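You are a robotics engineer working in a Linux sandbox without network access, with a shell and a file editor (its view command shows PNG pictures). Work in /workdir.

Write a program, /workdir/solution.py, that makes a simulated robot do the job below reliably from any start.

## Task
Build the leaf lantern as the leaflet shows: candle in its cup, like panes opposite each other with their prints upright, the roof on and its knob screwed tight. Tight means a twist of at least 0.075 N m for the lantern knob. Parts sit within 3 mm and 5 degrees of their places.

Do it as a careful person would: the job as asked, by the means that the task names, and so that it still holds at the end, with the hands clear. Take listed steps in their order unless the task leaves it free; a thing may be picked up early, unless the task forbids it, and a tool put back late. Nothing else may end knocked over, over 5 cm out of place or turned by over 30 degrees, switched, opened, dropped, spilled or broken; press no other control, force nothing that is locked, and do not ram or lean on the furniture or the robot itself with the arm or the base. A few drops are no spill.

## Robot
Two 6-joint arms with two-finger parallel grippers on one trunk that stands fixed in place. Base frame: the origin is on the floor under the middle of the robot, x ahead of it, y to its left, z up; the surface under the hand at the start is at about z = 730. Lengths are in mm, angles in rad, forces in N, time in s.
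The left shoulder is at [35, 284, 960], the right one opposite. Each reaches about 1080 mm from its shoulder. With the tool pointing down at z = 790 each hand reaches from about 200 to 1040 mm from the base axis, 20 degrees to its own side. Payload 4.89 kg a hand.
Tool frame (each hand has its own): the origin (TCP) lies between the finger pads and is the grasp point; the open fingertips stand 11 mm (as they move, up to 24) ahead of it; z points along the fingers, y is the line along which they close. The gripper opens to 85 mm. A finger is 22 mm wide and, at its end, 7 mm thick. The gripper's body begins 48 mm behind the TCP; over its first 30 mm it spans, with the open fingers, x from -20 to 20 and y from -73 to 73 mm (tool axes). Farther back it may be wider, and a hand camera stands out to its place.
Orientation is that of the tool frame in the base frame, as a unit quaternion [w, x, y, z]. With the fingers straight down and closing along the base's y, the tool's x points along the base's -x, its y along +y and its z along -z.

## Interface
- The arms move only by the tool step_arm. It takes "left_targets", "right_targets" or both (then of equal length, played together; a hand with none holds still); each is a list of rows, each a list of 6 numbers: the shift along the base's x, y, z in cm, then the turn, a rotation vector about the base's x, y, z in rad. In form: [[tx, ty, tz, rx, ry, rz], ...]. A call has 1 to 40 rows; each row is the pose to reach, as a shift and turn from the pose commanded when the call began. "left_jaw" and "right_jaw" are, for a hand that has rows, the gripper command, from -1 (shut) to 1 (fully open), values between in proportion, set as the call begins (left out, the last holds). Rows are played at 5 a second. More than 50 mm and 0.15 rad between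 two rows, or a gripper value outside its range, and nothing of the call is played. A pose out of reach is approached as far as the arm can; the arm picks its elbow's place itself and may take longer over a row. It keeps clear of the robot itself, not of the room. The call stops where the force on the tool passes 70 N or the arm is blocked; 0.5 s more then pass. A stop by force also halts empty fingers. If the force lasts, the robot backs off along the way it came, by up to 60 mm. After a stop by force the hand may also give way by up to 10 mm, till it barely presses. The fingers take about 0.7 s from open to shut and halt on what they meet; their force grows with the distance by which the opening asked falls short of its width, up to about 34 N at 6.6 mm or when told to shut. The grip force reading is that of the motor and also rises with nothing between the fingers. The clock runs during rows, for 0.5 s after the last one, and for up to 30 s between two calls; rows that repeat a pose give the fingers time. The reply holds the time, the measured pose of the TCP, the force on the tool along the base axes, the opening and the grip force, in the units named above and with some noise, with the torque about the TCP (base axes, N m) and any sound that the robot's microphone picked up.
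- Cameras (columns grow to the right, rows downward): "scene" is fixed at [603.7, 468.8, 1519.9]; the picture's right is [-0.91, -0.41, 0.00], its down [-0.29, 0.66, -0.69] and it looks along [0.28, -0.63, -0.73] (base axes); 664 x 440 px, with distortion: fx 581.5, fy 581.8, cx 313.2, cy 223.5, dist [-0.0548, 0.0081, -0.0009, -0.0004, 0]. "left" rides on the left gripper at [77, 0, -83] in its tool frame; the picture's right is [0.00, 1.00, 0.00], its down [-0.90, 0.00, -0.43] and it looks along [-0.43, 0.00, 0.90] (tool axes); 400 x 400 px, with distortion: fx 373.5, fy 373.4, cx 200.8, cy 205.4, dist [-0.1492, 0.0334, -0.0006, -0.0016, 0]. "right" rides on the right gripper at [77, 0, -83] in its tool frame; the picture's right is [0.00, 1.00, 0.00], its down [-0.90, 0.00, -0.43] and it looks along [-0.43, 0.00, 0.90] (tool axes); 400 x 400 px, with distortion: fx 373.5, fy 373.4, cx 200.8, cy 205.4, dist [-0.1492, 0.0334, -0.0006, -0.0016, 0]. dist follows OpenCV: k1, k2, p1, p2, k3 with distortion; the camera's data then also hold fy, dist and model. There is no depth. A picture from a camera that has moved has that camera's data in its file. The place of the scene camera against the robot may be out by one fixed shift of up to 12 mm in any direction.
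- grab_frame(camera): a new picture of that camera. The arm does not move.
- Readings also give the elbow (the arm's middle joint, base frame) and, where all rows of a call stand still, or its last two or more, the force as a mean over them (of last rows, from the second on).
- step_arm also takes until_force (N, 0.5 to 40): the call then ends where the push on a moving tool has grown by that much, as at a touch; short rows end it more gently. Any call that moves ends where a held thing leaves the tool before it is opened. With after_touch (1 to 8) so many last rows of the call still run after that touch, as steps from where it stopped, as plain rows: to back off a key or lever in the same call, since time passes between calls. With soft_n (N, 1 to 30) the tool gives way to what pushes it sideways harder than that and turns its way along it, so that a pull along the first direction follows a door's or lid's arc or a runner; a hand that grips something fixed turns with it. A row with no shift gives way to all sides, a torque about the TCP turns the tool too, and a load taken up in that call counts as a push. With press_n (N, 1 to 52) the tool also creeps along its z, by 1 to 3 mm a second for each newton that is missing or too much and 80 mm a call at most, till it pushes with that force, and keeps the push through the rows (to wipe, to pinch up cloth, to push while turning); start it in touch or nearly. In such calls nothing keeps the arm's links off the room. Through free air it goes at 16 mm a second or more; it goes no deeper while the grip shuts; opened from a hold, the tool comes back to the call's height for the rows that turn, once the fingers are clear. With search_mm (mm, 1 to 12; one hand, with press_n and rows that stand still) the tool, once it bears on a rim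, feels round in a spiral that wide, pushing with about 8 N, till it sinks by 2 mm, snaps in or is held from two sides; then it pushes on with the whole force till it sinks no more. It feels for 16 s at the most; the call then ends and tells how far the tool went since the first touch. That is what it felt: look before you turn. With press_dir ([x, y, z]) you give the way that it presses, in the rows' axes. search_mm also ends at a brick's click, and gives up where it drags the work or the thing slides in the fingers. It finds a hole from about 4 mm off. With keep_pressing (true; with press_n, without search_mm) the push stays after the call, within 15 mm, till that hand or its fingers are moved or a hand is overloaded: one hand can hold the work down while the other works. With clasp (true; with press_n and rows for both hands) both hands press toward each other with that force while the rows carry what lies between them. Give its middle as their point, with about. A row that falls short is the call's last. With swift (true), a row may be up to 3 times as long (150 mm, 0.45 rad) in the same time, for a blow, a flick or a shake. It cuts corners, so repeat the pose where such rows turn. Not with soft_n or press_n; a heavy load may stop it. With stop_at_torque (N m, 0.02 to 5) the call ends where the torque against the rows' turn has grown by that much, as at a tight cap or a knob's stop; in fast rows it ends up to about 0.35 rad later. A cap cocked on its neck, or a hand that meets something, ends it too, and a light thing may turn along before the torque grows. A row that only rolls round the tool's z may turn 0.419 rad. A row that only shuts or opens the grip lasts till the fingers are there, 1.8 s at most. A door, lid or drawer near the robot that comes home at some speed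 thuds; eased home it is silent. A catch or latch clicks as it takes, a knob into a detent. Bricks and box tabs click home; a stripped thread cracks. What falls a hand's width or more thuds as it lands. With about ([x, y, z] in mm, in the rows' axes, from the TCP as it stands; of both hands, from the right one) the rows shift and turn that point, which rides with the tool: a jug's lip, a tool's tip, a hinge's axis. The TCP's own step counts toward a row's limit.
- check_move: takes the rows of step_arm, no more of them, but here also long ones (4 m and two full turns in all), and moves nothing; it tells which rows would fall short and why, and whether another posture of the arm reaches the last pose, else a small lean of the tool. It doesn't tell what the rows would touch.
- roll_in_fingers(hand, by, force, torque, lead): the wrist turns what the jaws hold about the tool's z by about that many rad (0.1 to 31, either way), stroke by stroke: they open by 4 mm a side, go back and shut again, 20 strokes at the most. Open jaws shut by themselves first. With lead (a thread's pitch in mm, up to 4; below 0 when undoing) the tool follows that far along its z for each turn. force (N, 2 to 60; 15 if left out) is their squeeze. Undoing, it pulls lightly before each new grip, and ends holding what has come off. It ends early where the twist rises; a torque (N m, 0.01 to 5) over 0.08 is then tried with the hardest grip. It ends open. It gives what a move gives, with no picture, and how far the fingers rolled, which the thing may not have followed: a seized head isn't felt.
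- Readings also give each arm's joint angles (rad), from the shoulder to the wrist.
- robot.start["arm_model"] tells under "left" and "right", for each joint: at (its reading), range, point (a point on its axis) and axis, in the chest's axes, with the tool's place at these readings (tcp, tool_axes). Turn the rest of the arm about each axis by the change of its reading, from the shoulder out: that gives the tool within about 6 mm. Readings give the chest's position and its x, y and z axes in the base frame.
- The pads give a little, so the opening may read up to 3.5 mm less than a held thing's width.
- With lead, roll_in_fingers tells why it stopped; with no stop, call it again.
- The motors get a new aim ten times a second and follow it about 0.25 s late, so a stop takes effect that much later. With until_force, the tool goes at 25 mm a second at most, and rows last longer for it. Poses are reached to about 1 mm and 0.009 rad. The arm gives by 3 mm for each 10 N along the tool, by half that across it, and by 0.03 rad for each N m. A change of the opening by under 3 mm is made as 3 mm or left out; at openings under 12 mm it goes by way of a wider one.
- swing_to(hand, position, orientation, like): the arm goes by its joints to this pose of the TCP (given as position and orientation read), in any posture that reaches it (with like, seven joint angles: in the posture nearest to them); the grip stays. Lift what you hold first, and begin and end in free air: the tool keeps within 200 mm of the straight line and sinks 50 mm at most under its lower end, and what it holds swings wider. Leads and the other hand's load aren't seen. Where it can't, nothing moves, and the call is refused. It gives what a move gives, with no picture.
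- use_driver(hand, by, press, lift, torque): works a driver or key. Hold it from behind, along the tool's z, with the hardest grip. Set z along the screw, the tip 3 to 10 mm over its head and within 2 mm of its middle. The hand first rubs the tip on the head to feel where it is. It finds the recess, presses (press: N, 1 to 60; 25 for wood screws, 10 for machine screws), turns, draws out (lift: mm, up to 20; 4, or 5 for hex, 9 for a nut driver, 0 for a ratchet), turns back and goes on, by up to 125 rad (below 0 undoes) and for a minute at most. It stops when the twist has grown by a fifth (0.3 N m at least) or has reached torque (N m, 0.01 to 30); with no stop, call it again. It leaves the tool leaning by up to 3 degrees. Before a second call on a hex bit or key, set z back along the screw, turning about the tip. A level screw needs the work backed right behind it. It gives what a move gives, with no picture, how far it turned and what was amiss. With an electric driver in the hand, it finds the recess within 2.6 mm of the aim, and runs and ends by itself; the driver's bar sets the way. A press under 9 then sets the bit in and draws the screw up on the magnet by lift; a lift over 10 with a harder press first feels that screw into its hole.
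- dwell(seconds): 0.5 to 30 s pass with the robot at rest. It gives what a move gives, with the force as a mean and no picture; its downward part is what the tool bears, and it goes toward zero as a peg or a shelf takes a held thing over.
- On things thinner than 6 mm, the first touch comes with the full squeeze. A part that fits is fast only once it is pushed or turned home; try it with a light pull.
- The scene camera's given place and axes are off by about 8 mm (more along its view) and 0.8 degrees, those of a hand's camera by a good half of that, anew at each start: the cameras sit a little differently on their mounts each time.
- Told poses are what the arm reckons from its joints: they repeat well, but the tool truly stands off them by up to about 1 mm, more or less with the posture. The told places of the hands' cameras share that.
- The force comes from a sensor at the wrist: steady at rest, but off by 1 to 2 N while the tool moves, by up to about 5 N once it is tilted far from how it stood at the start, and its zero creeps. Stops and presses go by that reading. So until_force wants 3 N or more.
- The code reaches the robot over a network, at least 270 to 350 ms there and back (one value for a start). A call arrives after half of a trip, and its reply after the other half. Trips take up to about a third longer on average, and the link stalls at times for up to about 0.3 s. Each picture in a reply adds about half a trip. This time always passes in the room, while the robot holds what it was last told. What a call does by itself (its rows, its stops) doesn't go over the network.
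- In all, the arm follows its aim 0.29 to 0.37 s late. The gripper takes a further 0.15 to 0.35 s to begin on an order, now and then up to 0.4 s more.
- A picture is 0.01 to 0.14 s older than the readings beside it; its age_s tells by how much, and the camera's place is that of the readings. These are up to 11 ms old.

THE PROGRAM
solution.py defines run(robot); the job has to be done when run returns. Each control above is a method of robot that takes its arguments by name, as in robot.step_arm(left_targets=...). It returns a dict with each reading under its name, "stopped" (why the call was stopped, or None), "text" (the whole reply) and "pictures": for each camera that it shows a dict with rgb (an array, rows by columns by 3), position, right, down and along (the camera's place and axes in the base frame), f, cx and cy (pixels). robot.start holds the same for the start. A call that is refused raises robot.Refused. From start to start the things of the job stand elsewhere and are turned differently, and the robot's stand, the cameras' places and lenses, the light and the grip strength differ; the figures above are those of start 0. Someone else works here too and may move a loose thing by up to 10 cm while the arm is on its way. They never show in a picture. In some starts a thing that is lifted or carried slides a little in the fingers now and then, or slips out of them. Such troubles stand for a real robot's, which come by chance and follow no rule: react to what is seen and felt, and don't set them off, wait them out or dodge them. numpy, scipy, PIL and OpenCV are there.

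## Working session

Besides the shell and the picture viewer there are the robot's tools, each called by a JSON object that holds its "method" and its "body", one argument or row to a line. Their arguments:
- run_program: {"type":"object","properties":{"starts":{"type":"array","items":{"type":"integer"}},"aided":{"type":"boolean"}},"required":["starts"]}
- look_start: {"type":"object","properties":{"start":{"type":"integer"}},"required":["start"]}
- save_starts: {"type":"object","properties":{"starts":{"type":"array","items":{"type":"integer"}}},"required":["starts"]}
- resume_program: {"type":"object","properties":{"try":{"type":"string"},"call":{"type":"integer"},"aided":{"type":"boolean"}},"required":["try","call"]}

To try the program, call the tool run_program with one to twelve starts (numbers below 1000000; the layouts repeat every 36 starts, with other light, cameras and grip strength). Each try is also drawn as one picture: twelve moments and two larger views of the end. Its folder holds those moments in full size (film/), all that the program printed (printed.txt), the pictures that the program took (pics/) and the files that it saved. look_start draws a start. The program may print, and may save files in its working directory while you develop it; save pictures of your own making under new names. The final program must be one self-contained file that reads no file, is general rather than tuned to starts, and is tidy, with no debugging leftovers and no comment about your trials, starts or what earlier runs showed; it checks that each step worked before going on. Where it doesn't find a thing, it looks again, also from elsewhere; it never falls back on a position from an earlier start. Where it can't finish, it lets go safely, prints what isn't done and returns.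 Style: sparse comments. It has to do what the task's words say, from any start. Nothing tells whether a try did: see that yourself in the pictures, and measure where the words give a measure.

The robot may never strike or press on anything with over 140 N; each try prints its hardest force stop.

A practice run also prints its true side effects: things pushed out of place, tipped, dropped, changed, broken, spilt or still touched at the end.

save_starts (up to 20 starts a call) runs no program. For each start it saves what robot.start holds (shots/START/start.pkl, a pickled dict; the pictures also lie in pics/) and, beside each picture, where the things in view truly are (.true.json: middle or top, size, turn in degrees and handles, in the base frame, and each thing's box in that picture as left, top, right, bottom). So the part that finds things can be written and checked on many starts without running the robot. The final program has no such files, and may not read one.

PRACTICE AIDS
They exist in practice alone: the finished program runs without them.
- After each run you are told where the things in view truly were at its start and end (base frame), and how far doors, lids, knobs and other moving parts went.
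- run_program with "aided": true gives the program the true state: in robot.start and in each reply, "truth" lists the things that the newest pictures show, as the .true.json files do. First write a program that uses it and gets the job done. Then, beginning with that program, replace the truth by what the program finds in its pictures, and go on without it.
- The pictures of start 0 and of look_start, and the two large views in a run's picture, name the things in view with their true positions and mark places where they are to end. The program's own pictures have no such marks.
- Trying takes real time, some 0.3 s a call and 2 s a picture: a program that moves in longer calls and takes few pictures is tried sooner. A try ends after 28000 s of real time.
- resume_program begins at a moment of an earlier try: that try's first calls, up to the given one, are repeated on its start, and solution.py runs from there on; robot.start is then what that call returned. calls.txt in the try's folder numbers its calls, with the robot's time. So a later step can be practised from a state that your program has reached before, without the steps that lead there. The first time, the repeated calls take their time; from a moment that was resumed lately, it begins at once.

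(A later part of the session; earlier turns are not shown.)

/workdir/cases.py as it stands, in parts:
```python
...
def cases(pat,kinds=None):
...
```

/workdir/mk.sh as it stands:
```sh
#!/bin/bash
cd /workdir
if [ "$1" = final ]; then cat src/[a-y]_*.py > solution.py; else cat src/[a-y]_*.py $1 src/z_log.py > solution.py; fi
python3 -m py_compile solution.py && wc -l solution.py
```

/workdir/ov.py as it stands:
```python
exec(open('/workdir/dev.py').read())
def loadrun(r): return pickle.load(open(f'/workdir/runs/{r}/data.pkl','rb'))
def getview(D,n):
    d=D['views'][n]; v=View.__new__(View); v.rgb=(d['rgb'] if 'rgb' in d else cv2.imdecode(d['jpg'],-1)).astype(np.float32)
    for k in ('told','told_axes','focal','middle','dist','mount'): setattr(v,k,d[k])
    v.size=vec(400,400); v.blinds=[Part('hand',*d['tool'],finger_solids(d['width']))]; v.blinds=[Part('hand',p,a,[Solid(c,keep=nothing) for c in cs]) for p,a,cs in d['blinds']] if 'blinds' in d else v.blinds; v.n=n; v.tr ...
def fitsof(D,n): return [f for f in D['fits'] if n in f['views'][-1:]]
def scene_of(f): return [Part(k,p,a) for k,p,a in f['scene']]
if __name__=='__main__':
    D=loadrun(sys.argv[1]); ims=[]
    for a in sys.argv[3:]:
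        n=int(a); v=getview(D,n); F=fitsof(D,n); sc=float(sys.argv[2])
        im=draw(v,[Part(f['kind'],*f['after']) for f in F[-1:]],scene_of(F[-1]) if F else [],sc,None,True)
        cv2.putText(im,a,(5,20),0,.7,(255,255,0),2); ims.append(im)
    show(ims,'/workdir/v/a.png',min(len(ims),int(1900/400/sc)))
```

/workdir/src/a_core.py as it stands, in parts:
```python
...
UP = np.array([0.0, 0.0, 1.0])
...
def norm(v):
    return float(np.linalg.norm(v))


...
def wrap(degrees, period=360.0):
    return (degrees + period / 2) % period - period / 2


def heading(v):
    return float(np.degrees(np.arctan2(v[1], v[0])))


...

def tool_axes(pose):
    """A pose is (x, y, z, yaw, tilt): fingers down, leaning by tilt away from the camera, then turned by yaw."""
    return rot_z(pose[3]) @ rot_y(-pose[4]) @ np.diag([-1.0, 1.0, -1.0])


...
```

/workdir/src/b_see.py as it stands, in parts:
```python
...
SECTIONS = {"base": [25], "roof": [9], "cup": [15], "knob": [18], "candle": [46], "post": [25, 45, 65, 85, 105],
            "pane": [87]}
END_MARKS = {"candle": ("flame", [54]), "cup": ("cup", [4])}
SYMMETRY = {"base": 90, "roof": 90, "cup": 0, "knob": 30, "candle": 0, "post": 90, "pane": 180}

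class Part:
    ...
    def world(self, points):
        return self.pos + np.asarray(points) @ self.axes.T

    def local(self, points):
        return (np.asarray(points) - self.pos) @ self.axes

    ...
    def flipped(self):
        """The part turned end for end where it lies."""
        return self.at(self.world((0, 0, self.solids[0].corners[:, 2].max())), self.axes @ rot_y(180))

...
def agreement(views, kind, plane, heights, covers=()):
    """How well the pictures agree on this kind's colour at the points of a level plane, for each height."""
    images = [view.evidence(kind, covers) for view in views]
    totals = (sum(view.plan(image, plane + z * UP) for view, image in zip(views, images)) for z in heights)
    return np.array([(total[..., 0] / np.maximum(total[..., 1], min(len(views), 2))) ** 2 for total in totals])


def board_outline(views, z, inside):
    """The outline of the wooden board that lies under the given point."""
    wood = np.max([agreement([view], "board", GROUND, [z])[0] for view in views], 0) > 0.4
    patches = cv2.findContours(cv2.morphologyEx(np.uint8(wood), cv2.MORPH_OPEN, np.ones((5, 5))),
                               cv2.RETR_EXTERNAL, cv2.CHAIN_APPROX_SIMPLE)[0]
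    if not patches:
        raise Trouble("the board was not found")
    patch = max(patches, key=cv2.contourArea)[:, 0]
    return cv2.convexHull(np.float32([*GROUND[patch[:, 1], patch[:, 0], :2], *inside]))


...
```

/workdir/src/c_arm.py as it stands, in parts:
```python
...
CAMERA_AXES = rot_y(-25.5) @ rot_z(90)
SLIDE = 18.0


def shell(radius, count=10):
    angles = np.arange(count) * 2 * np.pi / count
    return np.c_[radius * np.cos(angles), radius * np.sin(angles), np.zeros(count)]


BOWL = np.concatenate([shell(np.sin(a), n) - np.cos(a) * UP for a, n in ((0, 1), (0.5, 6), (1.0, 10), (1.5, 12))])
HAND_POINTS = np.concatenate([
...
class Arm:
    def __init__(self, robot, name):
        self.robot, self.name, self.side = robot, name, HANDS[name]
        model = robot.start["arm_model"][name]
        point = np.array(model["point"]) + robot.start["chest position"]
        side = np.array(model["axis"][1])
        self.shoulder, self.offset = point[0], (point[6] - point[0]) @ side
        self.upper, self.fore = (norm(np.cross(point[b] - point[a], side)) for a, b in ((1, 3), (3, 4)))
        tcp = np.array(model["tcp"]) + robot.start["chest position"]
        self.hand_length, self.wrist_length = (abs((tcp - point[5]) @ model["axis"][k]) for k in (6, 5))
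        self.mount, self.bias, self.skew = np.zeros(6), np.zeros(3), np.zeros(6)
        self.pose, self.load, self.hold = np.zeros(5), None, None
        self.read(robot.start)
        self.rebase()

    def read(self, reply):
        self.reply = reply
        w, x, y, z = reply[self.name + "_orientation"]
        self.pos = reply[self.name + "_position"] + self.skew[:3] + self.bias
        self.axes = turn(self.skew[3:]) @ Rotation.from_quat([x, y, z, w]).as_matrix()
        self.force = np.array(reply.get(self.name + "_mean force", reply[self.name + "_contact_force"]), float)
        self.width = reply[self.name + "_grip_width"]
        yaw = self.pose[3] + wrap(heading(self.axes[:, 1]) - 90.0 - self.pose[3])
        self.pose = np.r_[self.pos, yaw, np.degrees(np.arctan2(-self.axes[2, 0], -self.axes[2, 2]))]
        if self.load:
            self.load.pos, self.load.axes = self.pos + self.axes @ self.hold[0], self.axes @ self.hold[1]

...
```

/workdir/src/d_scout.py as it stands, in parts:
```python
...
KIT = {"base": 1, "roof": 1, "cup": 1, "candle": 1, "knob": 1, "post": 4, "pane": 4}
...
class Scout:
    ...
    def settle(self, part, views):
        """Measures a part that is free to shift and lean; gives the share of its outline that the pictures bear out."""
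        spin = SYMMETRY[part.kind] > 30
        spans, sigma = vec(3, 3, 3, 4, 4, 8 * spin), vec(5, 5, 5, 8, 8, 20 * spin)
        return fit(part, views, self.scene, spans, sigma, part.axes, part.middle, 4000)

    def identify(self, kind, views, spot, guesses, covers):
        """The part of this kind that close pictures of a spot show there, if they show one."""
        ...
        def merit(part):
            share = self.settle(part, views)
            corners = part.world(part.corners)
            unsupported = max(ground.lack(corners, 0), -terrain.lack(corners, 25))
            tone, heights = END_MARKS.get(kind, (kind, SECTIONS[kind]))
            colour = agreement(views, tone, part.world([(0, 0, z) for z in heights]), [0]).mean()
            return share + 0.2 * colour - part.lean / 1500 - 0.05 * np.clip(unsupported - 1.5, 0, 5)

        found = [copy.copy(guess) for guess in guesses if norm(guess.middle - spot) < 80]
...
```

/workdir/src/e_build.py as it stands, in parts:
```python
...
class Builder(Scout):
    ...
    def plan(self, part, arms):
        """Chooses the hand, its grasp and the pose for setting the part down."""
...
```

```bash
cd /workdir && cat ex.py cases.py /tmp/c4.py; grep -n "" runs/025_start26/log.txt | sed -n 160,222p | grep -v "^[0-9]*:    err" | cut -c1-200 | tail -22
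```

```text
exec(open('/workdir/ov.py').read().split("if __name__")[0])
# ex.py run:lastcall ... -> the four close views of each examine
def lastviews(D,n,k=4): return [getview(D,m) for m in sorted(m for m in D['views'] if m<=n)[-k:]]
if __name__=='__main__':
    ims=[]
    for a in sys.argv[1:]:
        r,n=a.split(':'); D=loadrun(r)
        for v in lastviews(D,int(n)):
            im=v.rgb.astype(np.uint8)[20:320,50:350].copy(); cv2.putText(im,f'{r[4:]} {v.n}',(3,14),0,.45,(255,255,0),1); ims.append(im)
    show(ims,'/workdir/v/a.png',4)
exec(open('/workdir/ov.py').read().split("if __name__")[0])
import re
class Rb: start=pickle.load(open('/workdir/shots/3/start.pkl','rb'))
def parse_part(s):
    k,r=s.split('@'); return Part(k,eval(r.split('lean')[0]))
def cases(pat,kinds=None):
    for r in sorted(glob.glob(f'/workdir/runs/{pat}')):
        L=open(r+'/log.txt').read().splitlines(); D=None
        for i,l in enumerate(L):
            if l.startswith('> find_again'): lost=parse_part(eval(l[13:])[0]); first=True; far=[]
            if 'first' in dir() and first and ' pic ' in l: far.append(int(l.split()[0][1:]))
            if l.startswith('> examine') or l.startswith('> identify'):
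                if l[2]=='e':
                    kind,spot,gs=eval(l[10:])[:3]; ns=[int(m.split()[0][1:]) for m in L[i:i+40] if ' pic ' in m][:4]
                else:
                    kind,_,spot=eval(l[11:])[:3]; ns=[int(m.split()[0][1:]) for m in L[max(i-40,0):i] if ' pic ' in m][-4:]
                    if first: far=far[:-4]
                if kinds and kind not in kinds: continue
                D=D or loadrun(r.split('/')[-1])
                F=[f for f in D['fits'] if f['views']==ns]
                if not F: continue
                b=Builder(Rb); b.scene=scene_of(F[0]); b.base=b.parts('base')[0]; b.level=b.base.pos[2]; bx,by=b.base.pos[:2]
                slab=Solid(lattice((bx-90,bx+230),(by-410,by+410),(-11,0)),keep=nothing)
                b.board=np.float32(slab.corners[[0,2,6,4],None,:2])
                b.fixtures=[Part('board',b.level*UP,solids=[slab])]+[Part("leaflet", (bx+230 + 20 * step + 100, 0, TABLE),solids=[box(100, 800, 0, 43 * step, keep=nothing)]) for step in range(1, 8)]
                views=[getview(D,n) for n in ns]
                guesses=[Part(kind,*f['before']) for f in D['fits'] if f['views']==far[-4:] and f['kind']==kind][-2:] if first else guesses
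                T=[t for v in views for t in (v.truth or []) if kind in t['name'] and all(norm(t['centre']-p.middle)>6 for p in b.parts(kind))]
                yield dict(name=f"{r.split('/')[-1][0:3]}_{r.split('start')[-1]}:{ns[-1]}",b=b,kind=kind,spot=np.array(spot),guesses=guesses,views=views,truth=T[0] if T else None,lost=lost,first=first,far=[getview(D,n) for n in far[-4:]])
                first=False
exec(open('/workdir/cases.py').read())
from multiprocessing import Pool
def one(pat):
  for c in cases(pat,sys.argv[2].split(',')):
    if sys.argv[3:] and c['name'] not in sys.argv[3:]: continue
    b=c['b']; t=c['truth']; k=c['kind']; covers=[o for o in b.scene if o.kind in KIT and o is not b.base]
    t0=time.time(); p=b.identify(k,c['views'],c['spot'],c['guesses'],covers)
    if not t: print(c['name'],k,'not in view ->',p and p.pos); continue
    print(c['name'],k,'spot off',round(norm(c['spot']-t['centre'])),'tilt',t['tilt'],'->',p and ((p.middle-t['centre']).round(1),round(p.lean),round(heading(p.axes[:,2])),round(b.settle(p,c['views']),2)),round(time.time()-t0),flush=True)
with Pool(2) as P: P.map(one,[r.split('/')[-1] for r in glob.glob(f'/workdir/runs/{sys.argv[1]}*')],1)
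199:    fit cup v [61, 63, 65, 67] share 0.93 pos [866.55, 53.19, 740.29] moved [-0.04, -0.89, 0.53] rot [-5.91, 0.02, 0.07] yaw -2.2 lean [0.7, -0.1]
200:    fit cup v [61, 63, 65, 67] share 0.93 pos [866.56, 53.14, 740.28] moved [-0.0, 0.0, 0.0] rot [0.0, -0.0, -0.0] yaw 18.8 lean [0.6, 0.2]
201:    fit cup v [61, 63, 65, 67] share 0.93 pos [866.55, 53.18, 740.29] moved [0.0, -0.0, -0.0] rot [-0.0, 0.0, 0.0] yaw 47.5 lean [0.7, 0.0]
202:    fit cup v [61, 63, 65, 67] share 0.94 pos [866.55, 53.18, 740.29] moved [0.0, -0.0, -0.0] rot [-0.0, 0.0, 0.0] yaw 47.5 lean [0.7, 0.0]
203:    fit cup v [61, 63, 65, 67] share 0.94 pos [866.55, 53.18, 740.29] moved [0.0, -0.01, -0.0] rot [-0.07, 0.01, 0.0] yaw -2.2 lean [0.7, 0.0]
204:    fit cup v [61, 63, 65, 67] share 0.94 pos [866.54, 53.22, 740.28] moved [0.0, -0.02, 0.0] rot [-0.13, 0.01, 0.0] yaw 75.2 lean [0.7, -0.2]
205:    fit cup v [61, 63, 65, 67] share 0.90 pos [866.82, 53.3, 760.24] moved [0.03, 0.12, -0.55] rot [-0.94, -0.31, 0.01] yaw -132.5 lean [-0.4, -0.9]
206:    fit cup v [61, 63, 65, 67] share 0.90 pos [866.81, 53.31, 760.24] moved [0.03, 0.14, -0.55] rot [-1.03, -0.31, 0.01] yaw 177.8 lean [-0.3, -1.0]
207:    fit cup v [61, 63, 65, 67] share 0.89 pos [866.8, 53.3, 760.26] moved [0.02, 0.18, -0.52] rot [-1.12, -0.3, 0.01] yaw -104.8 lean [-0.4, -0.8]
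208:    fit cup v [61, 63, 65, 67] share 0.94 pos [866.54, 53.22, 740.28] moved [-0.0, 0.0, 0.0] rot [-0.0, -0.0, -0.0] yaw 75.2 lean [0.7, -0.2]
209:< identify cup@[866.5, 53.2, 740.3]
210:< find_again None
211:> pick ['cup@[866.5, 53.2, 740.3]']
212:> plan ['cup@[866.5, 53.2, 740.3]', ['right', 'left']]
213:< plan ['left', [866.54, 53.22, 764.93, -44.84, 0.0], [[0.0, 0.0, 24.65], [[0.5, 0.87, -0.01], [0.87, -0.5, 0.01], [-0.0, -0.01, -1.0]]], 0.62, [741.75, 24.12, 791.31, -44.93, 0.62], True]
214:  #68 t178 r n12 {'right_jaw': 1.0} [492.1, -224.9, 1110.7] F [1.0, -1.4, -1.2] T [0.43, 0.09, 0.27] w 85.1 
216:  #69 t182 l n12 {'left_jaw': 0.46} [865.8, 54.6, 819.6] F [-0.1, 0.5, 0.4] T [-0.08, 0.06, 0.04] w 62.4 
218:  #70 pic left
219:    fit cup v [70] share 0.96 pos [866.49, 53.52, 740.28] moved [-0.05, 0.3, 0.0] rot [0.0, -0.0, -0.0] yaw 75.2 lean [0.7, -0.2]
220:> plan ['cup@[866.5, 53.5, 740.3]', ['left']]
221:< plan ['left', [866.49, 53.52, 764.93, -44.84, 0.0], [[0.0, 0.0, 24.65], [[0.5, 0.87, -0.01], [0.87, -0.5, 0.01], [-0.0, -0.01, -1.0]]], 0.62, [741.75, 24.12, 791.31, -44.93, 0.62], True]
222:  #71 t186 l n15 {'until_force': 8} [866.8, 54.7, 766.5] F [0.9, 0.2, 0.9] T [-0.03, 0.06, 0.07] w 62.4 
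```

```bash
cd /workdir && python3 ex.py 025_start26:67 025_start8:66 025_start16:66 025_start11:66 025_start13:59
```

```text
(no output)
```

View /workdir/v/a.png

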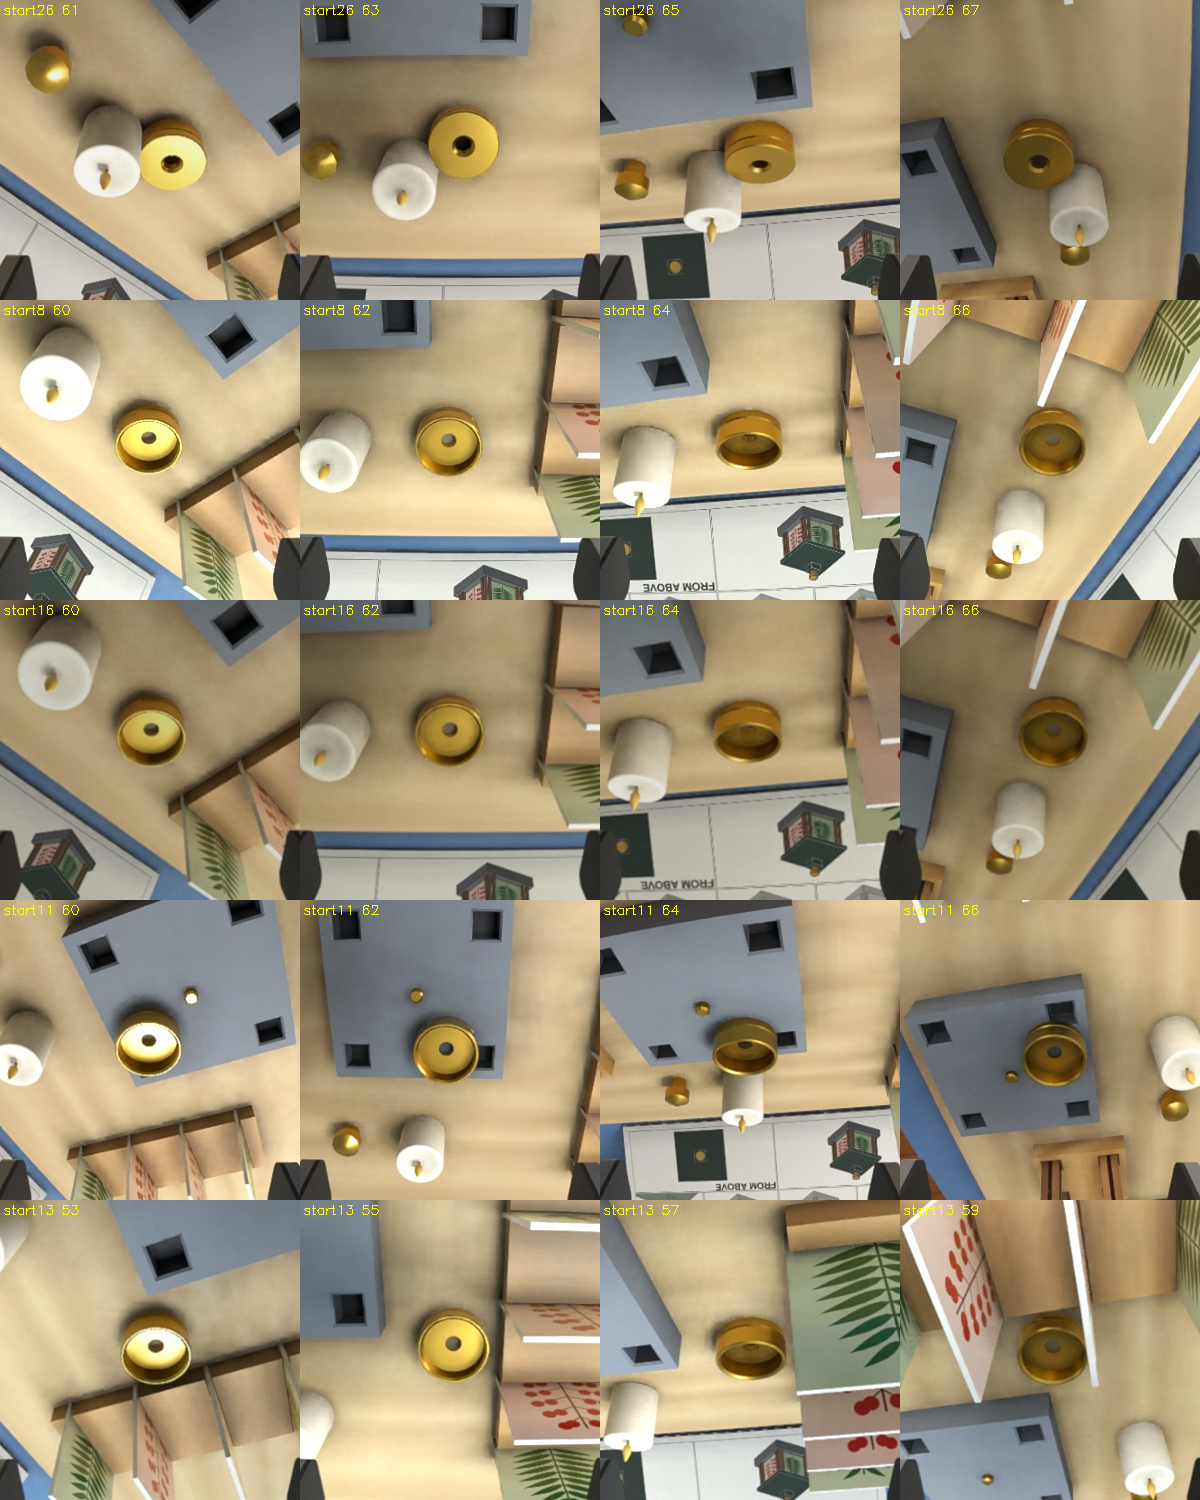

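```bash
cd /workdir && python3 - <<'E'
import re
def sub(f,a,b):
    s=open(f).read(); assert s.count(a)==1,(f,a,s.count(a)); open(f,'w').write(s.replace(a,b))
sub('src/c_arm.py','''        yaw = self.pose[3] + wrap(heading(self.axes[:, 1]) - 90.0 - self.pose[3])
''','''        joints = np.degrees(reply[self.name + "_joint angles"])
        wound = joints[-1] - joints[0]  # the joints tell on which whole turn the hand's yaw is
        yaw = wound + wrap(heading(self.axes[:, 1]) - 90.0 - wound)
''')
sub('src/c_arm.py','''        self.pose, self.load, self.hold = np.zeros(5), None, None
''','''        self.load, self.hold = None, None
''')
E
cat > /tmp/h1.py <<'E'
exec(open('/workdir/cases.py').read())
def hole(part,views):
    z=0 if part.lean>90 else 7
    out=[]
    for v in views:
        mid,ring=(v.plan(v.tones,part.world(shell(r,12)+z*UP)) for r in (3.5,8))
        out.append(np.median(np.linalg.norm(mid-ring,axis=1)))
    return np.round(out,2)
for c in cases('02[0-9]*',['cup']):
    t=c['truth']
    if not t: continue
    b=c['b']; covers=[o for o in b.scene if o.kind in KIT and o is not b.base]
    D=None
    p=b.identify('cup',c['views'],c['spot'],c['guesses'],covers)
    if p is None: print(c['name'],None); continue
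    q=p.flipped(); b.settle(q,c['views'])
    print(c['name'],'tilt',t['tilt'],'mine',round(p.lean),hole(p,c['views']),'flipped',hole(q,c['views']),flush=True)
E
./mk.sh; timeout 560 python3 /tmp/h1.py
```

```text
1398 solution.py
022_0:62 tilt 0 mine 2 [1.   0.67 0.33 0.63] flipped [0.12 0.05 0.15 0.18]
022_11:66 tilt 0 mine 1 [1.12 0.68 0.4  0.62] flipped [0.15 0.06 0.17 0.17]
022_13:68 tilt 0 mine 1 [0.51 0.47 0.38 0.33] flipped [0.15 0.17 0.16 0.21]
022_2:67 tilt 0 mine 2 [0.38 0.32 0.21 0.25] flipped [0.15 0.13 0.22 0.32]
022_4:62 tilt 0 mine 1 [1.29 0.84 0.38 0.66] flipped [0.16 0.08 0.18 0.2 ]
022_5:66 tilt 0 mine 1 [1.58 0.95 0.46 0.7 ] flipped [0.38 0.1  0.16 0.18]
024_1:62 tilt 0 mine 1 [1.12 0.68 0.43 0.6 ] flipped [0.12 0.05 0.18 0.17]
024_11:67 tilt 0 mine 1 [0.49 0.46 0.6  0.33] flipped [0.15 0.06 0.18 0.3 ]
024_13:67 tilt 0 mine 1 [0.43 0.39 0.38 0.34] flipped [0.18 0.16 0.16 0.17]
024_16:66 tilt 0 mine 3 [1.37 1.2  0.59 1.03] flipped [0.42 0.2  0.15 0.2 ]
024_21:67 tilt 0 mine 1 [0.45 0.35 0.35 0.28] flipped [0.18 0.1  0.16 0.25]
024_4:62 tilt 66 mine 67 [0.08 0.09 0.15 0.16] flipped [0.28 0.07 0.35 0.21]
024_4:88 tilt 77 mine 76 [0.09 0.2  0.32 0.17] flipped [0.1  0.27 0.09 0.27]
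024_4:114 tilt 77 mine 77 [0.08 0.17 0.2  0.15] flipped [0.05 0.23 0.08 0.16]
024_4:140 tilt 77 mine 77 [0.06 0.18 0.23 0.17] flipped [0.07 0.24 0.08 0.21]
024_4:166 tilt 77 mine 77 [0.05 0.17 0.28 0.2 ] flipped [0.07 0.23 0.12 0.25]
024_4:192 tilt 77 mine 77 [0.07 0.17 0.29 0.17] flipped [0.07 0.22 0.08 0.24]
024_4:218 tilt 77 mine 76 [0.04 0.19 0.3  0.22] flipped [0.08 0.24 0.1  0.26]
024_4:244 tilt 77 mine 77 [0.09 0.18 0.28 0.16] flipped [0.11 0.22 0.06 0.37]
024_8:66 tilt 0 mine 2 [1.23 0.84 0.38 0.68] flipped [0.18 0.11 0.22 0.2 ]
024_9:66 tilt 48 mine 49 [0.15 0.16 0.23 1.11] flipped [0.17 0.23 0.24 0.2 ]
024_9:92 tilt 48 mine 48 [0.15 0.13 0.14 1.19] flipped [0.16 0.3  0.2  0.15]
024_9:118 tilt 50 mine 50 [0.13 0.09 0.31 0.96] flipped [0.19 0.15 0.22 0.14]
025_11:66 tilt 0 mine 3 [1.48 1.15 0.61 1.01] flipped [0.36 0.11 0.17 0.21]
025_13:59 tilt 0 mine 2 [1.26 0.89 0.4  0.61] flipped [0.46 0.1  0.16 0.17]
025_13:87 tilt 8 mine 11 [1.77 1.19 0.26 0.98] flipped [0.13 0.06 0.16 0.14]
025_16:66 tilt 0 mine 2 [1.16 0.72 0.3  0.65] flipped [0.17 0.1  0.2  0.16]
025_19:68 tilt 0 mine 2 [0.46 0.38 0.32 0.28] flipped [0.18 0.15 0.19 0.27]
025_26:67 tilt 180 mine 1 [0.07 1.37 0.03 0.06] flipped [1.38 1.73 0.9  0.74]
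025_4:62 tilt 50 mine 50 [0.08 0.1  0.24 1.17] flipped [0.14 0.14 0.23 0.13]
025_8:66 tilt 0 mine 1 [1.22 0.68 0.42 0.63] flipped [0.17 0.05 0.2  0.17]
025_9:67 tilt 0 mine 3 [0.59 0.64 0.68 0.38] flipped [0.18 0.07 0.16 0.18]
```

```bash
cd /workdir && cat > sub.py <<'E'
def sub(f,a,b):
    f='/workdir/src/'+f; s=open(f).read(); assert s.count(a)==1,(f,a,s.count(a)); open(f,'w').write(s.replace(a,b))
E
python3 - <<'E'
from sub import sub
sub('b_see.py','''END_MARKS = {"candle": ("flame", [54]), "cup": ("cup", [4])}
''','')
sub('b_see.py','''def board_outline(''','''def hallmark(views, part):
    """How plainly the pictures show the part's colour, or what tells its ends apart: a flame, a hole."""
    if part.kind != "cup":
        tone, heights = ("flame", [54]) if part.kind == "candle" else (part.kind, SECTIONS[part.kind])
        return agreement(views, tone, part.world([(0, 0, z) for z in heights]), [0]).mean()
    contrasts = []
    for view in views:
        floor = 7 * UP * (part.local(view.eye)[2] > 0)
        hole, rim = (view.plan(view.tones, part.world(floor + shell(radius))) for radius in (3.5, 8))
        contrasts.append(np.median(np.linalg.norm(hole - rim, axis=1)))
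    return min(2 * np.mean(contrasts), 1)


def board_outline(''')
sub('c_arm.py','''def shell(radius, count=10):
    angles = np.arange(count) * 2 * np.pi / count
    return np.c_[radius * np.cos(angles), radius * np.sin(angles), np.zeros(count)]


''','')
sub('c_arm.py','''SLIDE = 18.0


BOWL''','''SLIDE = 18.0
BOWL''')
sub('a_core.py','''def tool_axes(''','''def shell(radius, count=10):
    angles = np.arange(count) * 2 * np.pi / count
    return np.c_[radius * np.cos(angles), radius * np.sin(angles), np.zeros(count)]


def tool_axes(''')
sub('d_scout.py','''            tone, heights = END_MARKS.get(kind, (kind, SECTIONS[kind]))
            colour = agreement(views, tone, part.world([(0, 0, z) for z in heights]), [0]).mean()
            return share + 0.2 * colour - part.lean / 1500 - 0.05 * np.clip(unsupported - 1.5, 0, 5)
''','''            return share + 0.2 * hallmark(views, part) - part.lean / 1500 - 0.05 * np.clip(unsupported - 1.5, 0, 5)
''')
E
sed -i 's/\bshell(/circle(/g' src/[a-e]_*.py; ./mk.sh; head -5 ov.py; timeout 560 python3 /tmp/c4.py "02[45]" cup
```

```text
1406 solution.py
exec(open('/workdir/dev.py').read())
def loadrun(r): return pickle.load(open(f'/workdir/runs/{r}/data.pkl','rb'))
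def getview(D,n):
    d=D['views'][n]; v=View.__new__(View); v.rgb=(d['rgb'] if 'rgb' in d else cv2.imdecode(d['jpg'],-1)).astype(np.float32)
    for k in ('told','told_axes','focal','middle','dist','mount'): setattr(v,k,d[k])
024_11:67 cup spot off 1 tilt 0 -> (array([-0.5,  0.3, -0.9]), 1, 79, 0.95) 6
025_8:66 cup spot off 2 tilt 0 -> (array([-0. ,  0.3,  0.2]), 1, 40, 0.98) 6
025_9:67 cup spot off 2 tilt 0 -> (array([-1.3, -0.2, -0.8]), 3, 94, 0.95) 6
025_26:67 cup spot off 16 tilt 180 -> (array([-0.3, -0.8, -0.5]), 1, -17, 0.94) 7
024_16:66 cup spot off 8 tilt 0 -> (array([-0.9, -0.7, -0.3]), 3, 82, 0.92) 6
024_4:62 cup spot off 3 tilt 66 -> (array([-0.5, -0.8,  0.1]), 67, 0, 0.91) 6
024_8:66 cup spot off 1 tilt 0 -> (array([-0.5,  0.3,  0.8]), 2, 44, 0.96) 6
024_4:88 cup spot off 5 tilt 77 -> (array([-0.8,  0. ,  1.1]), 76, 4, 0.86) 6
024_21:67 cup spot off 0 tilt 0 -> (array([ 0.3,  0.6, -0.5]), 1, 107, 0.95) 6
024_4:114 cup spot off 1 tilt 77 -> (array([-1.1, -0.4,  0.8]), 77, 3, 0.83) 6
024_9:66 cup spot off 6 tilt 48 -> (array([-0.9, -0.7, -0.4]), 49, 1, 0.96) 6
024_4:140 cup spot off 1 tilt 77 -> (array([-0.7, -0.8,  0.6]), 77, 2, 0.84) 6
024_9:92 cup spot off 6 tilt 48 -> (array([-0.4, -0.7, -0.7]), 48, 1, 0.95) 6
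024_4:166 cup spot off 1 tilt 77 -> (array([-0.1, -0.1,  0.8]), 77, 0, 0.81) 6
024_9:118 cup spot off 6 tilt 50 -> (array([-0.8, -0.9, -0.5]), 50, 11, 0.97) 6
024_4:192 cup spot off 1 tilt 77 -> (array([-0.5,  0. ,  0.8]), 77, 1, 0.85) 6
024_1:62 cup spot off 0 tilt 0 -> (array([ 0.3, -0.3, -0.5]), 1, 29, 0.99) 6
024_4:218 cup spot off 1 tilt 77 -> (array([-0.3, -0.2,  1.1]), 76, -1, 0.83) 6
024_4:244 cup spot off 1 tilt 77 -> (array([-0.3, -0.2,  0.7]), 77, -2, 0.83) 6
025_16:66 cup spot off 2 tilt 0 -> (array([-0.4,  0.4, -0.7]), 2, 21, 0.98) 6
025_11:66 cup spot off 7 tilt 0 -> (array([-1.6, -0.8, -0.1]), 3, 65, 0.94) 6
025_13:59 cup spot off 5 tilt 0 -> (array([ 0.1,  0.9, -0.2]), 2, 26, 0.87) 6
025_13:87 cup spot off 4 tilt 8 -> (array([0.3, 0.9, 0.1]), 11, 34, 0.87) 6
025_19:68 cup spot off 1 tilt 0 -> (array([ 1.6, -1. , -0.2]), 2, 138, 0.9) 6
025_4:62 cup spot off 3 tilt 50 -> (array([-0.7, -0.4,  0.5]), 50, 1, 0.94) 6
024_13:67 cup spot off 1 tilt 0 -> (array([-0.1,  0.9,  0.2]), 1, 108, 0.93) 6
```

```bash
cd /workdir && python3 - <<'E'
from sub import sub
sub('b_see.py','min(2 * np.mean(contrasts), 1)','min(2 * np.median(contrasts), 1)')
sub('d_scout.py','part.lean / 1500','min(part.lean, 100) / 1500')
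E
./mk.sh; timeout 570 python3 /tmp/c4.py "025" cup,knob,post,candle | cut -c1-120
```

```text
1406 solution.py
025_9:67 cup spot off 2 tilt 0 -> (array([-1.3, -0.2, -0.8]), 3, 94, 0.95) 6
025_8:66 cup spot off 2 tilt 0 -> (array([-0. ,  0.3,  0.2]), 1, 40, 0.98) 6
025_8:111 candle spot off 1 tilt 0 -> (array([-0.3,  0.7,  1. ]), 0, 67, 0.96) 9
025_9:95 candle spot off 1 tilt 0 -> (array([-1.2, -0.5, -0.8]), 0, 109, 0.96) 10
025_9:140 post spot off 27 tilt 0 -> (array([-1.2, -0. , -1.1]), 0, 12, 0.93) 9
025_8:140 post spot off 11 tilt 0 -> (array([0.3, 0.1, 0.3]), 0, 166, 0.89) 10
025_9:185 post spot off 1 tilt 0 -> (array([-1. , -0.5, -1.1]), 0, 17, 0.91) 10
025_8:184 post spot off 0 tilt 0 -> (array([-0.1,  0.3,  0.1]), 0, 177, 0.89) 11
025_9:330 knob spot off 10 tilt 0 -> (array([-1.2, -0.3, -0.4]), 1, -150, 0.96) 8
025_8:334 knob spot off 2 tilt 0 -> (array([-0.7, -0.3,  1. ]), 2, -136, 0.95) 7
025_26:67 cup spot off 16 tilt 180 -> (array([-0.2, -0.9, -1. ]), 179, -110, 0.9) 6
025_9:359 knob spot off 6 tilt 109 -> None 7
025_9:367 knob spot off 163 tilt 109 -> None 7
025_26:112 candle spot off 2 tilt 0 -> (array([-0.5, -0.5,  0.4]), 1, 63, 0.93) 10
025_9:376 knob spot off 241 tilt 109 -> None 7
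025_26:196 candle spot off 2 tilt 0 -> (array([-0.6, -0.9,  0.3]), 1, 69, 0.95) 10
025_9:385 knob spot off 68 tilt 109 -> None 8
025_26:280 candle spot off 1 tilt 0 -> (array([ 0.3, -1.1,  0.4]), 1, 86, 0.94) 10
025_9:407 knob spot off 6 tilt 109 -> None 8
025_9:415 knob spot off 163 tilt 109 -> None 7
025_26:364 candle spot off 0 tilt 0 -> (array([-0.6, -0.7,  0.5]), 0, 68, 0.93) 10
025_9:423 knob spot off 217 tilt 109 -> None 7
025_26:448 candle spot off 1 tilt 0 -> (array([ 0.1, -0.7,  0.3]), 1, 54, 0.93) 10
025_9:431 knob spot off 68 tilt 109 -> None 7
025_26:532 candle spot off 1 tilt 0 -> (array([-0.2, -1.1,  0.5]), 1, 56, 0.94) 9
025_9:449 knob spot off 6 tilt 109 -> None 7
025_9:457 knob spot off 163 tilt 109 -> None 7
025_26:616 candle spot off 1 tilt 0 -> (array([ 0.3, -0.7,  0.2]), 1, 81, 0.95) 10
025_9:465 knob spot off 217 tilt 109 -> None 7
025_26:700 candle spot off 1 tilt 0 -> (array([-0.4, -0.5,  0.4]), 1, 46, 0.91) 9
025_9:473 knob spot off 68 tilt 109 -> None 7
025_16:66 cup spot off 2 tilt 0 -> (array([-0.4,  0.4, -0.7]), 2, 21, 0.98) 6
025_26:728 post spot off 35 tilt 0 -> (array([ 0.6, -1.5, -1.2]), 0, -146, 0.86) 11
025_16:110 candle spot off 1 tilt 0 -> (array([-0.7,  0.7, -0.5]), 1, 59, 0.98) 9
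025_26:773 post spot off 1 tilt 0 -> (array([-0.1, -0.7, -0.3]), 0, -102, 0.9) 10
025_26:936 knob spot off 2 tilt 0 -> (array([ 0.2, -0.5,  0.5]), 0, 11, 0.96) 7
025_16:138 post spot off 1 tilt 0 -> (array([-0.6,  0.2, -1.3]), 0, -140, 0.85) 11
025_13:59 cup spot off 5 tilt 0 -> (array([ 0.1,  0.9, -0.2]), 2, 26, 0.87) 6
025_13:87 cup spot off 4 tilt 8 -> (array([0.3, 0.9, 0.1]), 11, 34, 0.87) 6
025_16:167 post spot off 46 tilt 103 -> (array([-1. , -0. , -0.4]), 103, 166, 0.92) 10
025_16:331 knob spot off 4 tilt 90 -> None 7
025_13:131 candle spot off 10 tilt 90 -> (array([-0.2,  0.9, -0.5]), 90, 86, 0.96) 9
025_16:340 knob spot off 232 tilt 90 -> None 8
025_13:160 post spot off 6 tilt 0 -> (array([ 0. ,  0.8, -0.5]), 0, 144, 0.92) 10
025_16:349 knob spot off 146 tilt 90 -> None 7
025_16:357 knob spot off 21 tilt 90 -> (array([-1.2,  0.4, -1.2]), 90, 85, 0.93) 7
025_13:204 post spot off 1 tilt 0 -> (array([ 0.1,  0.9, -0.8]), 0, 113, 0.9) 10
025_11:66 cup spot off 7 tilt 0 -> (array([-1.6, -0.8, -0.1]), 3, 65, 0.94) 6
025_19:68 cup spot off 1 tilt 0 -> (array([ 1.6, -1. , -0.2]), 2, 138, 0.9) 6
025_11:115 candle spot off 2 tilt 0 -> (array([-1.4,  0.3,  0.1]), 0, 98, 0.93) 10
025_19:97 candle spot off 151 tilt 90 -> None 9
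025_19:106 candle spot off 6 tilt 90 -> (array([ 1.2, -0.6, -0.7]), 91, 88, 0.95) 9
025_11:161 post spot off 17 tilt 0 -> (array([-1.2, -0.1, -0.2]), 0, 41, 0.89) 10
025_4:62 cup spot off 3 tilt 50 -> (array([-0.7, -0.4,  0.5]), 50, 1, 0.95) 6
025_11:206 post spot off 2 tilt 0 -> (array([-1.5,  0.2, -0.1]), 0, 26, 0.89) 10
025_4:106 candle spot off 82 tilt 91 -> (array([-0.3, -0.4,  0.8]), 89, -80, 0.99) 9
025_11:369 knob spot off 3 tilt 180 -> (array([-1.2,  2. , -2.5]), 174, -91, 0.87) 6
025_11:377 knob spot off 175 tilt 180 -> None 7
025_4:131 candle spot off 1 tilt 91 -> (array([ 0. , -0.5,  0. ]), 90, -80, 0.98) 9
025_11:386 knob spot off 225 tilt 180 -> None 7
025_4:156 candle spot off 1 tilt 91 -> (array([-0.1, -0.6,  0.5]), 89, -80, 0.97) 10
025_11:395 knob spot off 47 tilt 180 -> (array([-1.7,  3.2, -2. ]), 177, 88, 0.87) 7
025_4:181 candle spot off 1 tilt 91 -> (array([-0.2, -0.6,  0.3]), 89, -80, 0.96) 9
025_11:417 knob spot off 3 tilt 180 -> (array([-1.3,  0.6, -0.7]), 179, 78, 0.95) 7
025_4:206 candle spot off 1 tilt 91 -> (array([-0.1, -0.6,  0.3]), 90, -80, 0.95) 9
025_4:231 candle spot off 1 tilt 91 -> (array([-0.2, -0.5,  0.1]), 90, -80, 0.96) 9
025_4:256 candle spot off 1 tilt 91 -> (array([-0. , -0.5,  0.5]), 90, -80, 0.96) 9
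025_4:281 candle spot off 1 tilt 91 -> (array([-0.1, -0.5,  0.5]), 90, -80, 0.97) 9
025_4:310 post spot off 51 tilt 104 -> (array([-0.1, -0.1,  0.3]), 75, 80, 0.86) 10
025_4:339 post spot off 46 tilt 90 -> (array([-1. , -0. ,  0.4]), 90, -172, 0.96) 9
025_4:424 post spot off 45 tilt 90 -> (array([-0.5, -0.3,  0.2]), 90, 179, 0.83) 10
```

```bash
cd /workdir && awk '/> assemble/{n++} n==2' runs/025_start4/log.txt | grep -v "fit candle v \[.*,.*,.*\]\|    err\|follow\|fit [rkb]" | sed -n 38,75p | cut -c1-290
```

```text
  #100 pic right
  #101 t249 r n14 {'right_jaw': 1.0} [732.2, -25.3, 968.9] F [-0.5, 0.0, -0.2] T [-0.01, -0.06, -0.02] w 85.2 
  #102 pic right
  #103 t253 r n9 {'right_jaw': 1.0} [642.6, -43.2, 933.7] F [-0.7, -1.3, 0.3] T [0.1, -0.02, 0.09] w 85.2 
  #104 pic right
  #105 t258 r n17 {'right_jaw': 1.0} [750.2, -76.0, 959.9] F [-1.0, -0.4, -0.7] T [0.08, -0.1, -0.05] w 85.2 
  #106 pic right
> identify ['candle', ['.', '.', '.', '.'], [741.45, -25.52, 806.11], ['candle@[877.1, -24.9, 741.6]', 'candle@[741.5, -25.5, 774.6]'], ['roof@[850.8, -341.0, 741.6]', 'knob@[876.9, -93.1, 741.6]', 'post@[750.8, -220.8, 741.6]', 'post@[751.0, -160.5, 741.6]', 'post@[810.8, -220.9, 741.6]',
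< identify candle@[793.4, -49.3, 787.3]lean89
< find_again None
> pick ['candle@[793.4, -49.3, 787.3]lean89']
> plan ['candle@[793.4, -49.3, 787.3]lean89', ['right', 'left']]
< plan ['right', [799.35, -84.32, 799.5, 99.6, 12.0], [[-32.17, 0.02, 19.32], [[0.19, 0.12, 0.97], [0.53, -0.85, -0.0], [0.82, 0.52, -0.22]]], -77.12, [711.45, -364.29, 773.15, 90.0, 12.88], False]
  #107 t270 l n12 {'left_jaw': 1.0} [492.3, 224.9, 1110.5] F [-1.9, -1.0, -0.0] T [0.03, -0.21, 0.11] w 85.2 
  #108 t273 r n9 {'right_jaw': 0.32} [800.4, -83.9, 850.0] F [-0.4, -0.2, -0.2] T [0.06, -0.07, -0.01] w 56.4 
  #109 pic right
> plan ['candle@[793.2, -49.4, 787.3]lean89', ['right']]
< plan ['right', [799.16, -84.41, 799.5, 99.6, 12.0], [[-32.17, 0.02, 19.32], [[0.19, 0.12, 0.97], [0.53, -0.85, -0.0], [0.82, 0.52, -0.22]]], -77.12, [711.45, -364.29, 773.15, 90.0, 12.88], False]
  #110 t278 r n15 {'until_force': 8} [800.3, -83.9, 799.9] F [-0.4, -0.4, 0.0] T [0.05, -0.09, -0.01] w 56.4 
  #111 pic right
  #112 t281 r n7  [800.1, -84.0, 839.9] F [-0.8, -0.4, -0.7] T [0.1, -0.11, -0.04] w 56.4 
< pick None
> find_again ['candle@[793.2, -49.4, 787.3]lean89', ['candle@[793.4, -49.3, 787.3]lean89', 'candle@[741.5, -25.5, 774.6]']]
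  #113 t284 l n12 {'left_jaw': 1.0} [520.4, 430.0, 1049.4] F [-0.1, 0.7, 0.7] T [-0.04, 0.04, 0.0] w 85.2 
  #114 t289 r n18 {'right_jaw': 1.0} [672.6, -156.0, 1141.0] F [-0.8, -0.3, 0.2] T [0.02, -0.04, -0.02] w 85.2 
  #115 pic right
  #116 t292 r n7 {'right_jaw': 1.0} [752.2, -255.4, 1142.3] F [-0.2, -0.2, 0.1] T [0.0, -0.03, -0.02] w 85.2 
  #117 pic right
  #118 t296 r n12 {'right_jaw': 1.0} [520.3, -429.6, 1049.7] F [-0.9, -0.5, -0.2] T [0.01, -0.06, -0.01] w 85.2 
  #119 t300 l n14 {'left_jaw': 1.0} [671.7, 104.9, 1140.6] F [-0.4, -0.3, 0.8] T [-0.03, -0.01, -0.02] w 85.2 
  #120 pic left
  #121 t303 l n7 {'left_jaw': 1.0} [751.7, 205.1, 1140.6] F [-0.2, 1.0, 0.7] T [-0.11, -0.02, 0.0] w 85.2 
  #122 pic left
  #123 t309 l n13 {'left_jaw': 1.0} [519.9, 429.7, 1049.6] F [-0.2, 0.2, 0.2] T [0.05, 0.02, -0.02] w 85.2 
  #124 t313 r n17 {'right_jaw': 1.0} [781.4, -32.5, 942.2] F [-0.2, 0.3, 0.7] T [-0.07, -0.05, 0.0] w 85.2 
  #125 pic right
  #126 t318 r n14 {'right_jaw': 1.0} [789.9, -79.9, 949.8] F [-0.8, -0.2, 0.0] T [-0.01, -0.11, -0.02] w 85.2 
  #127 pic right
```

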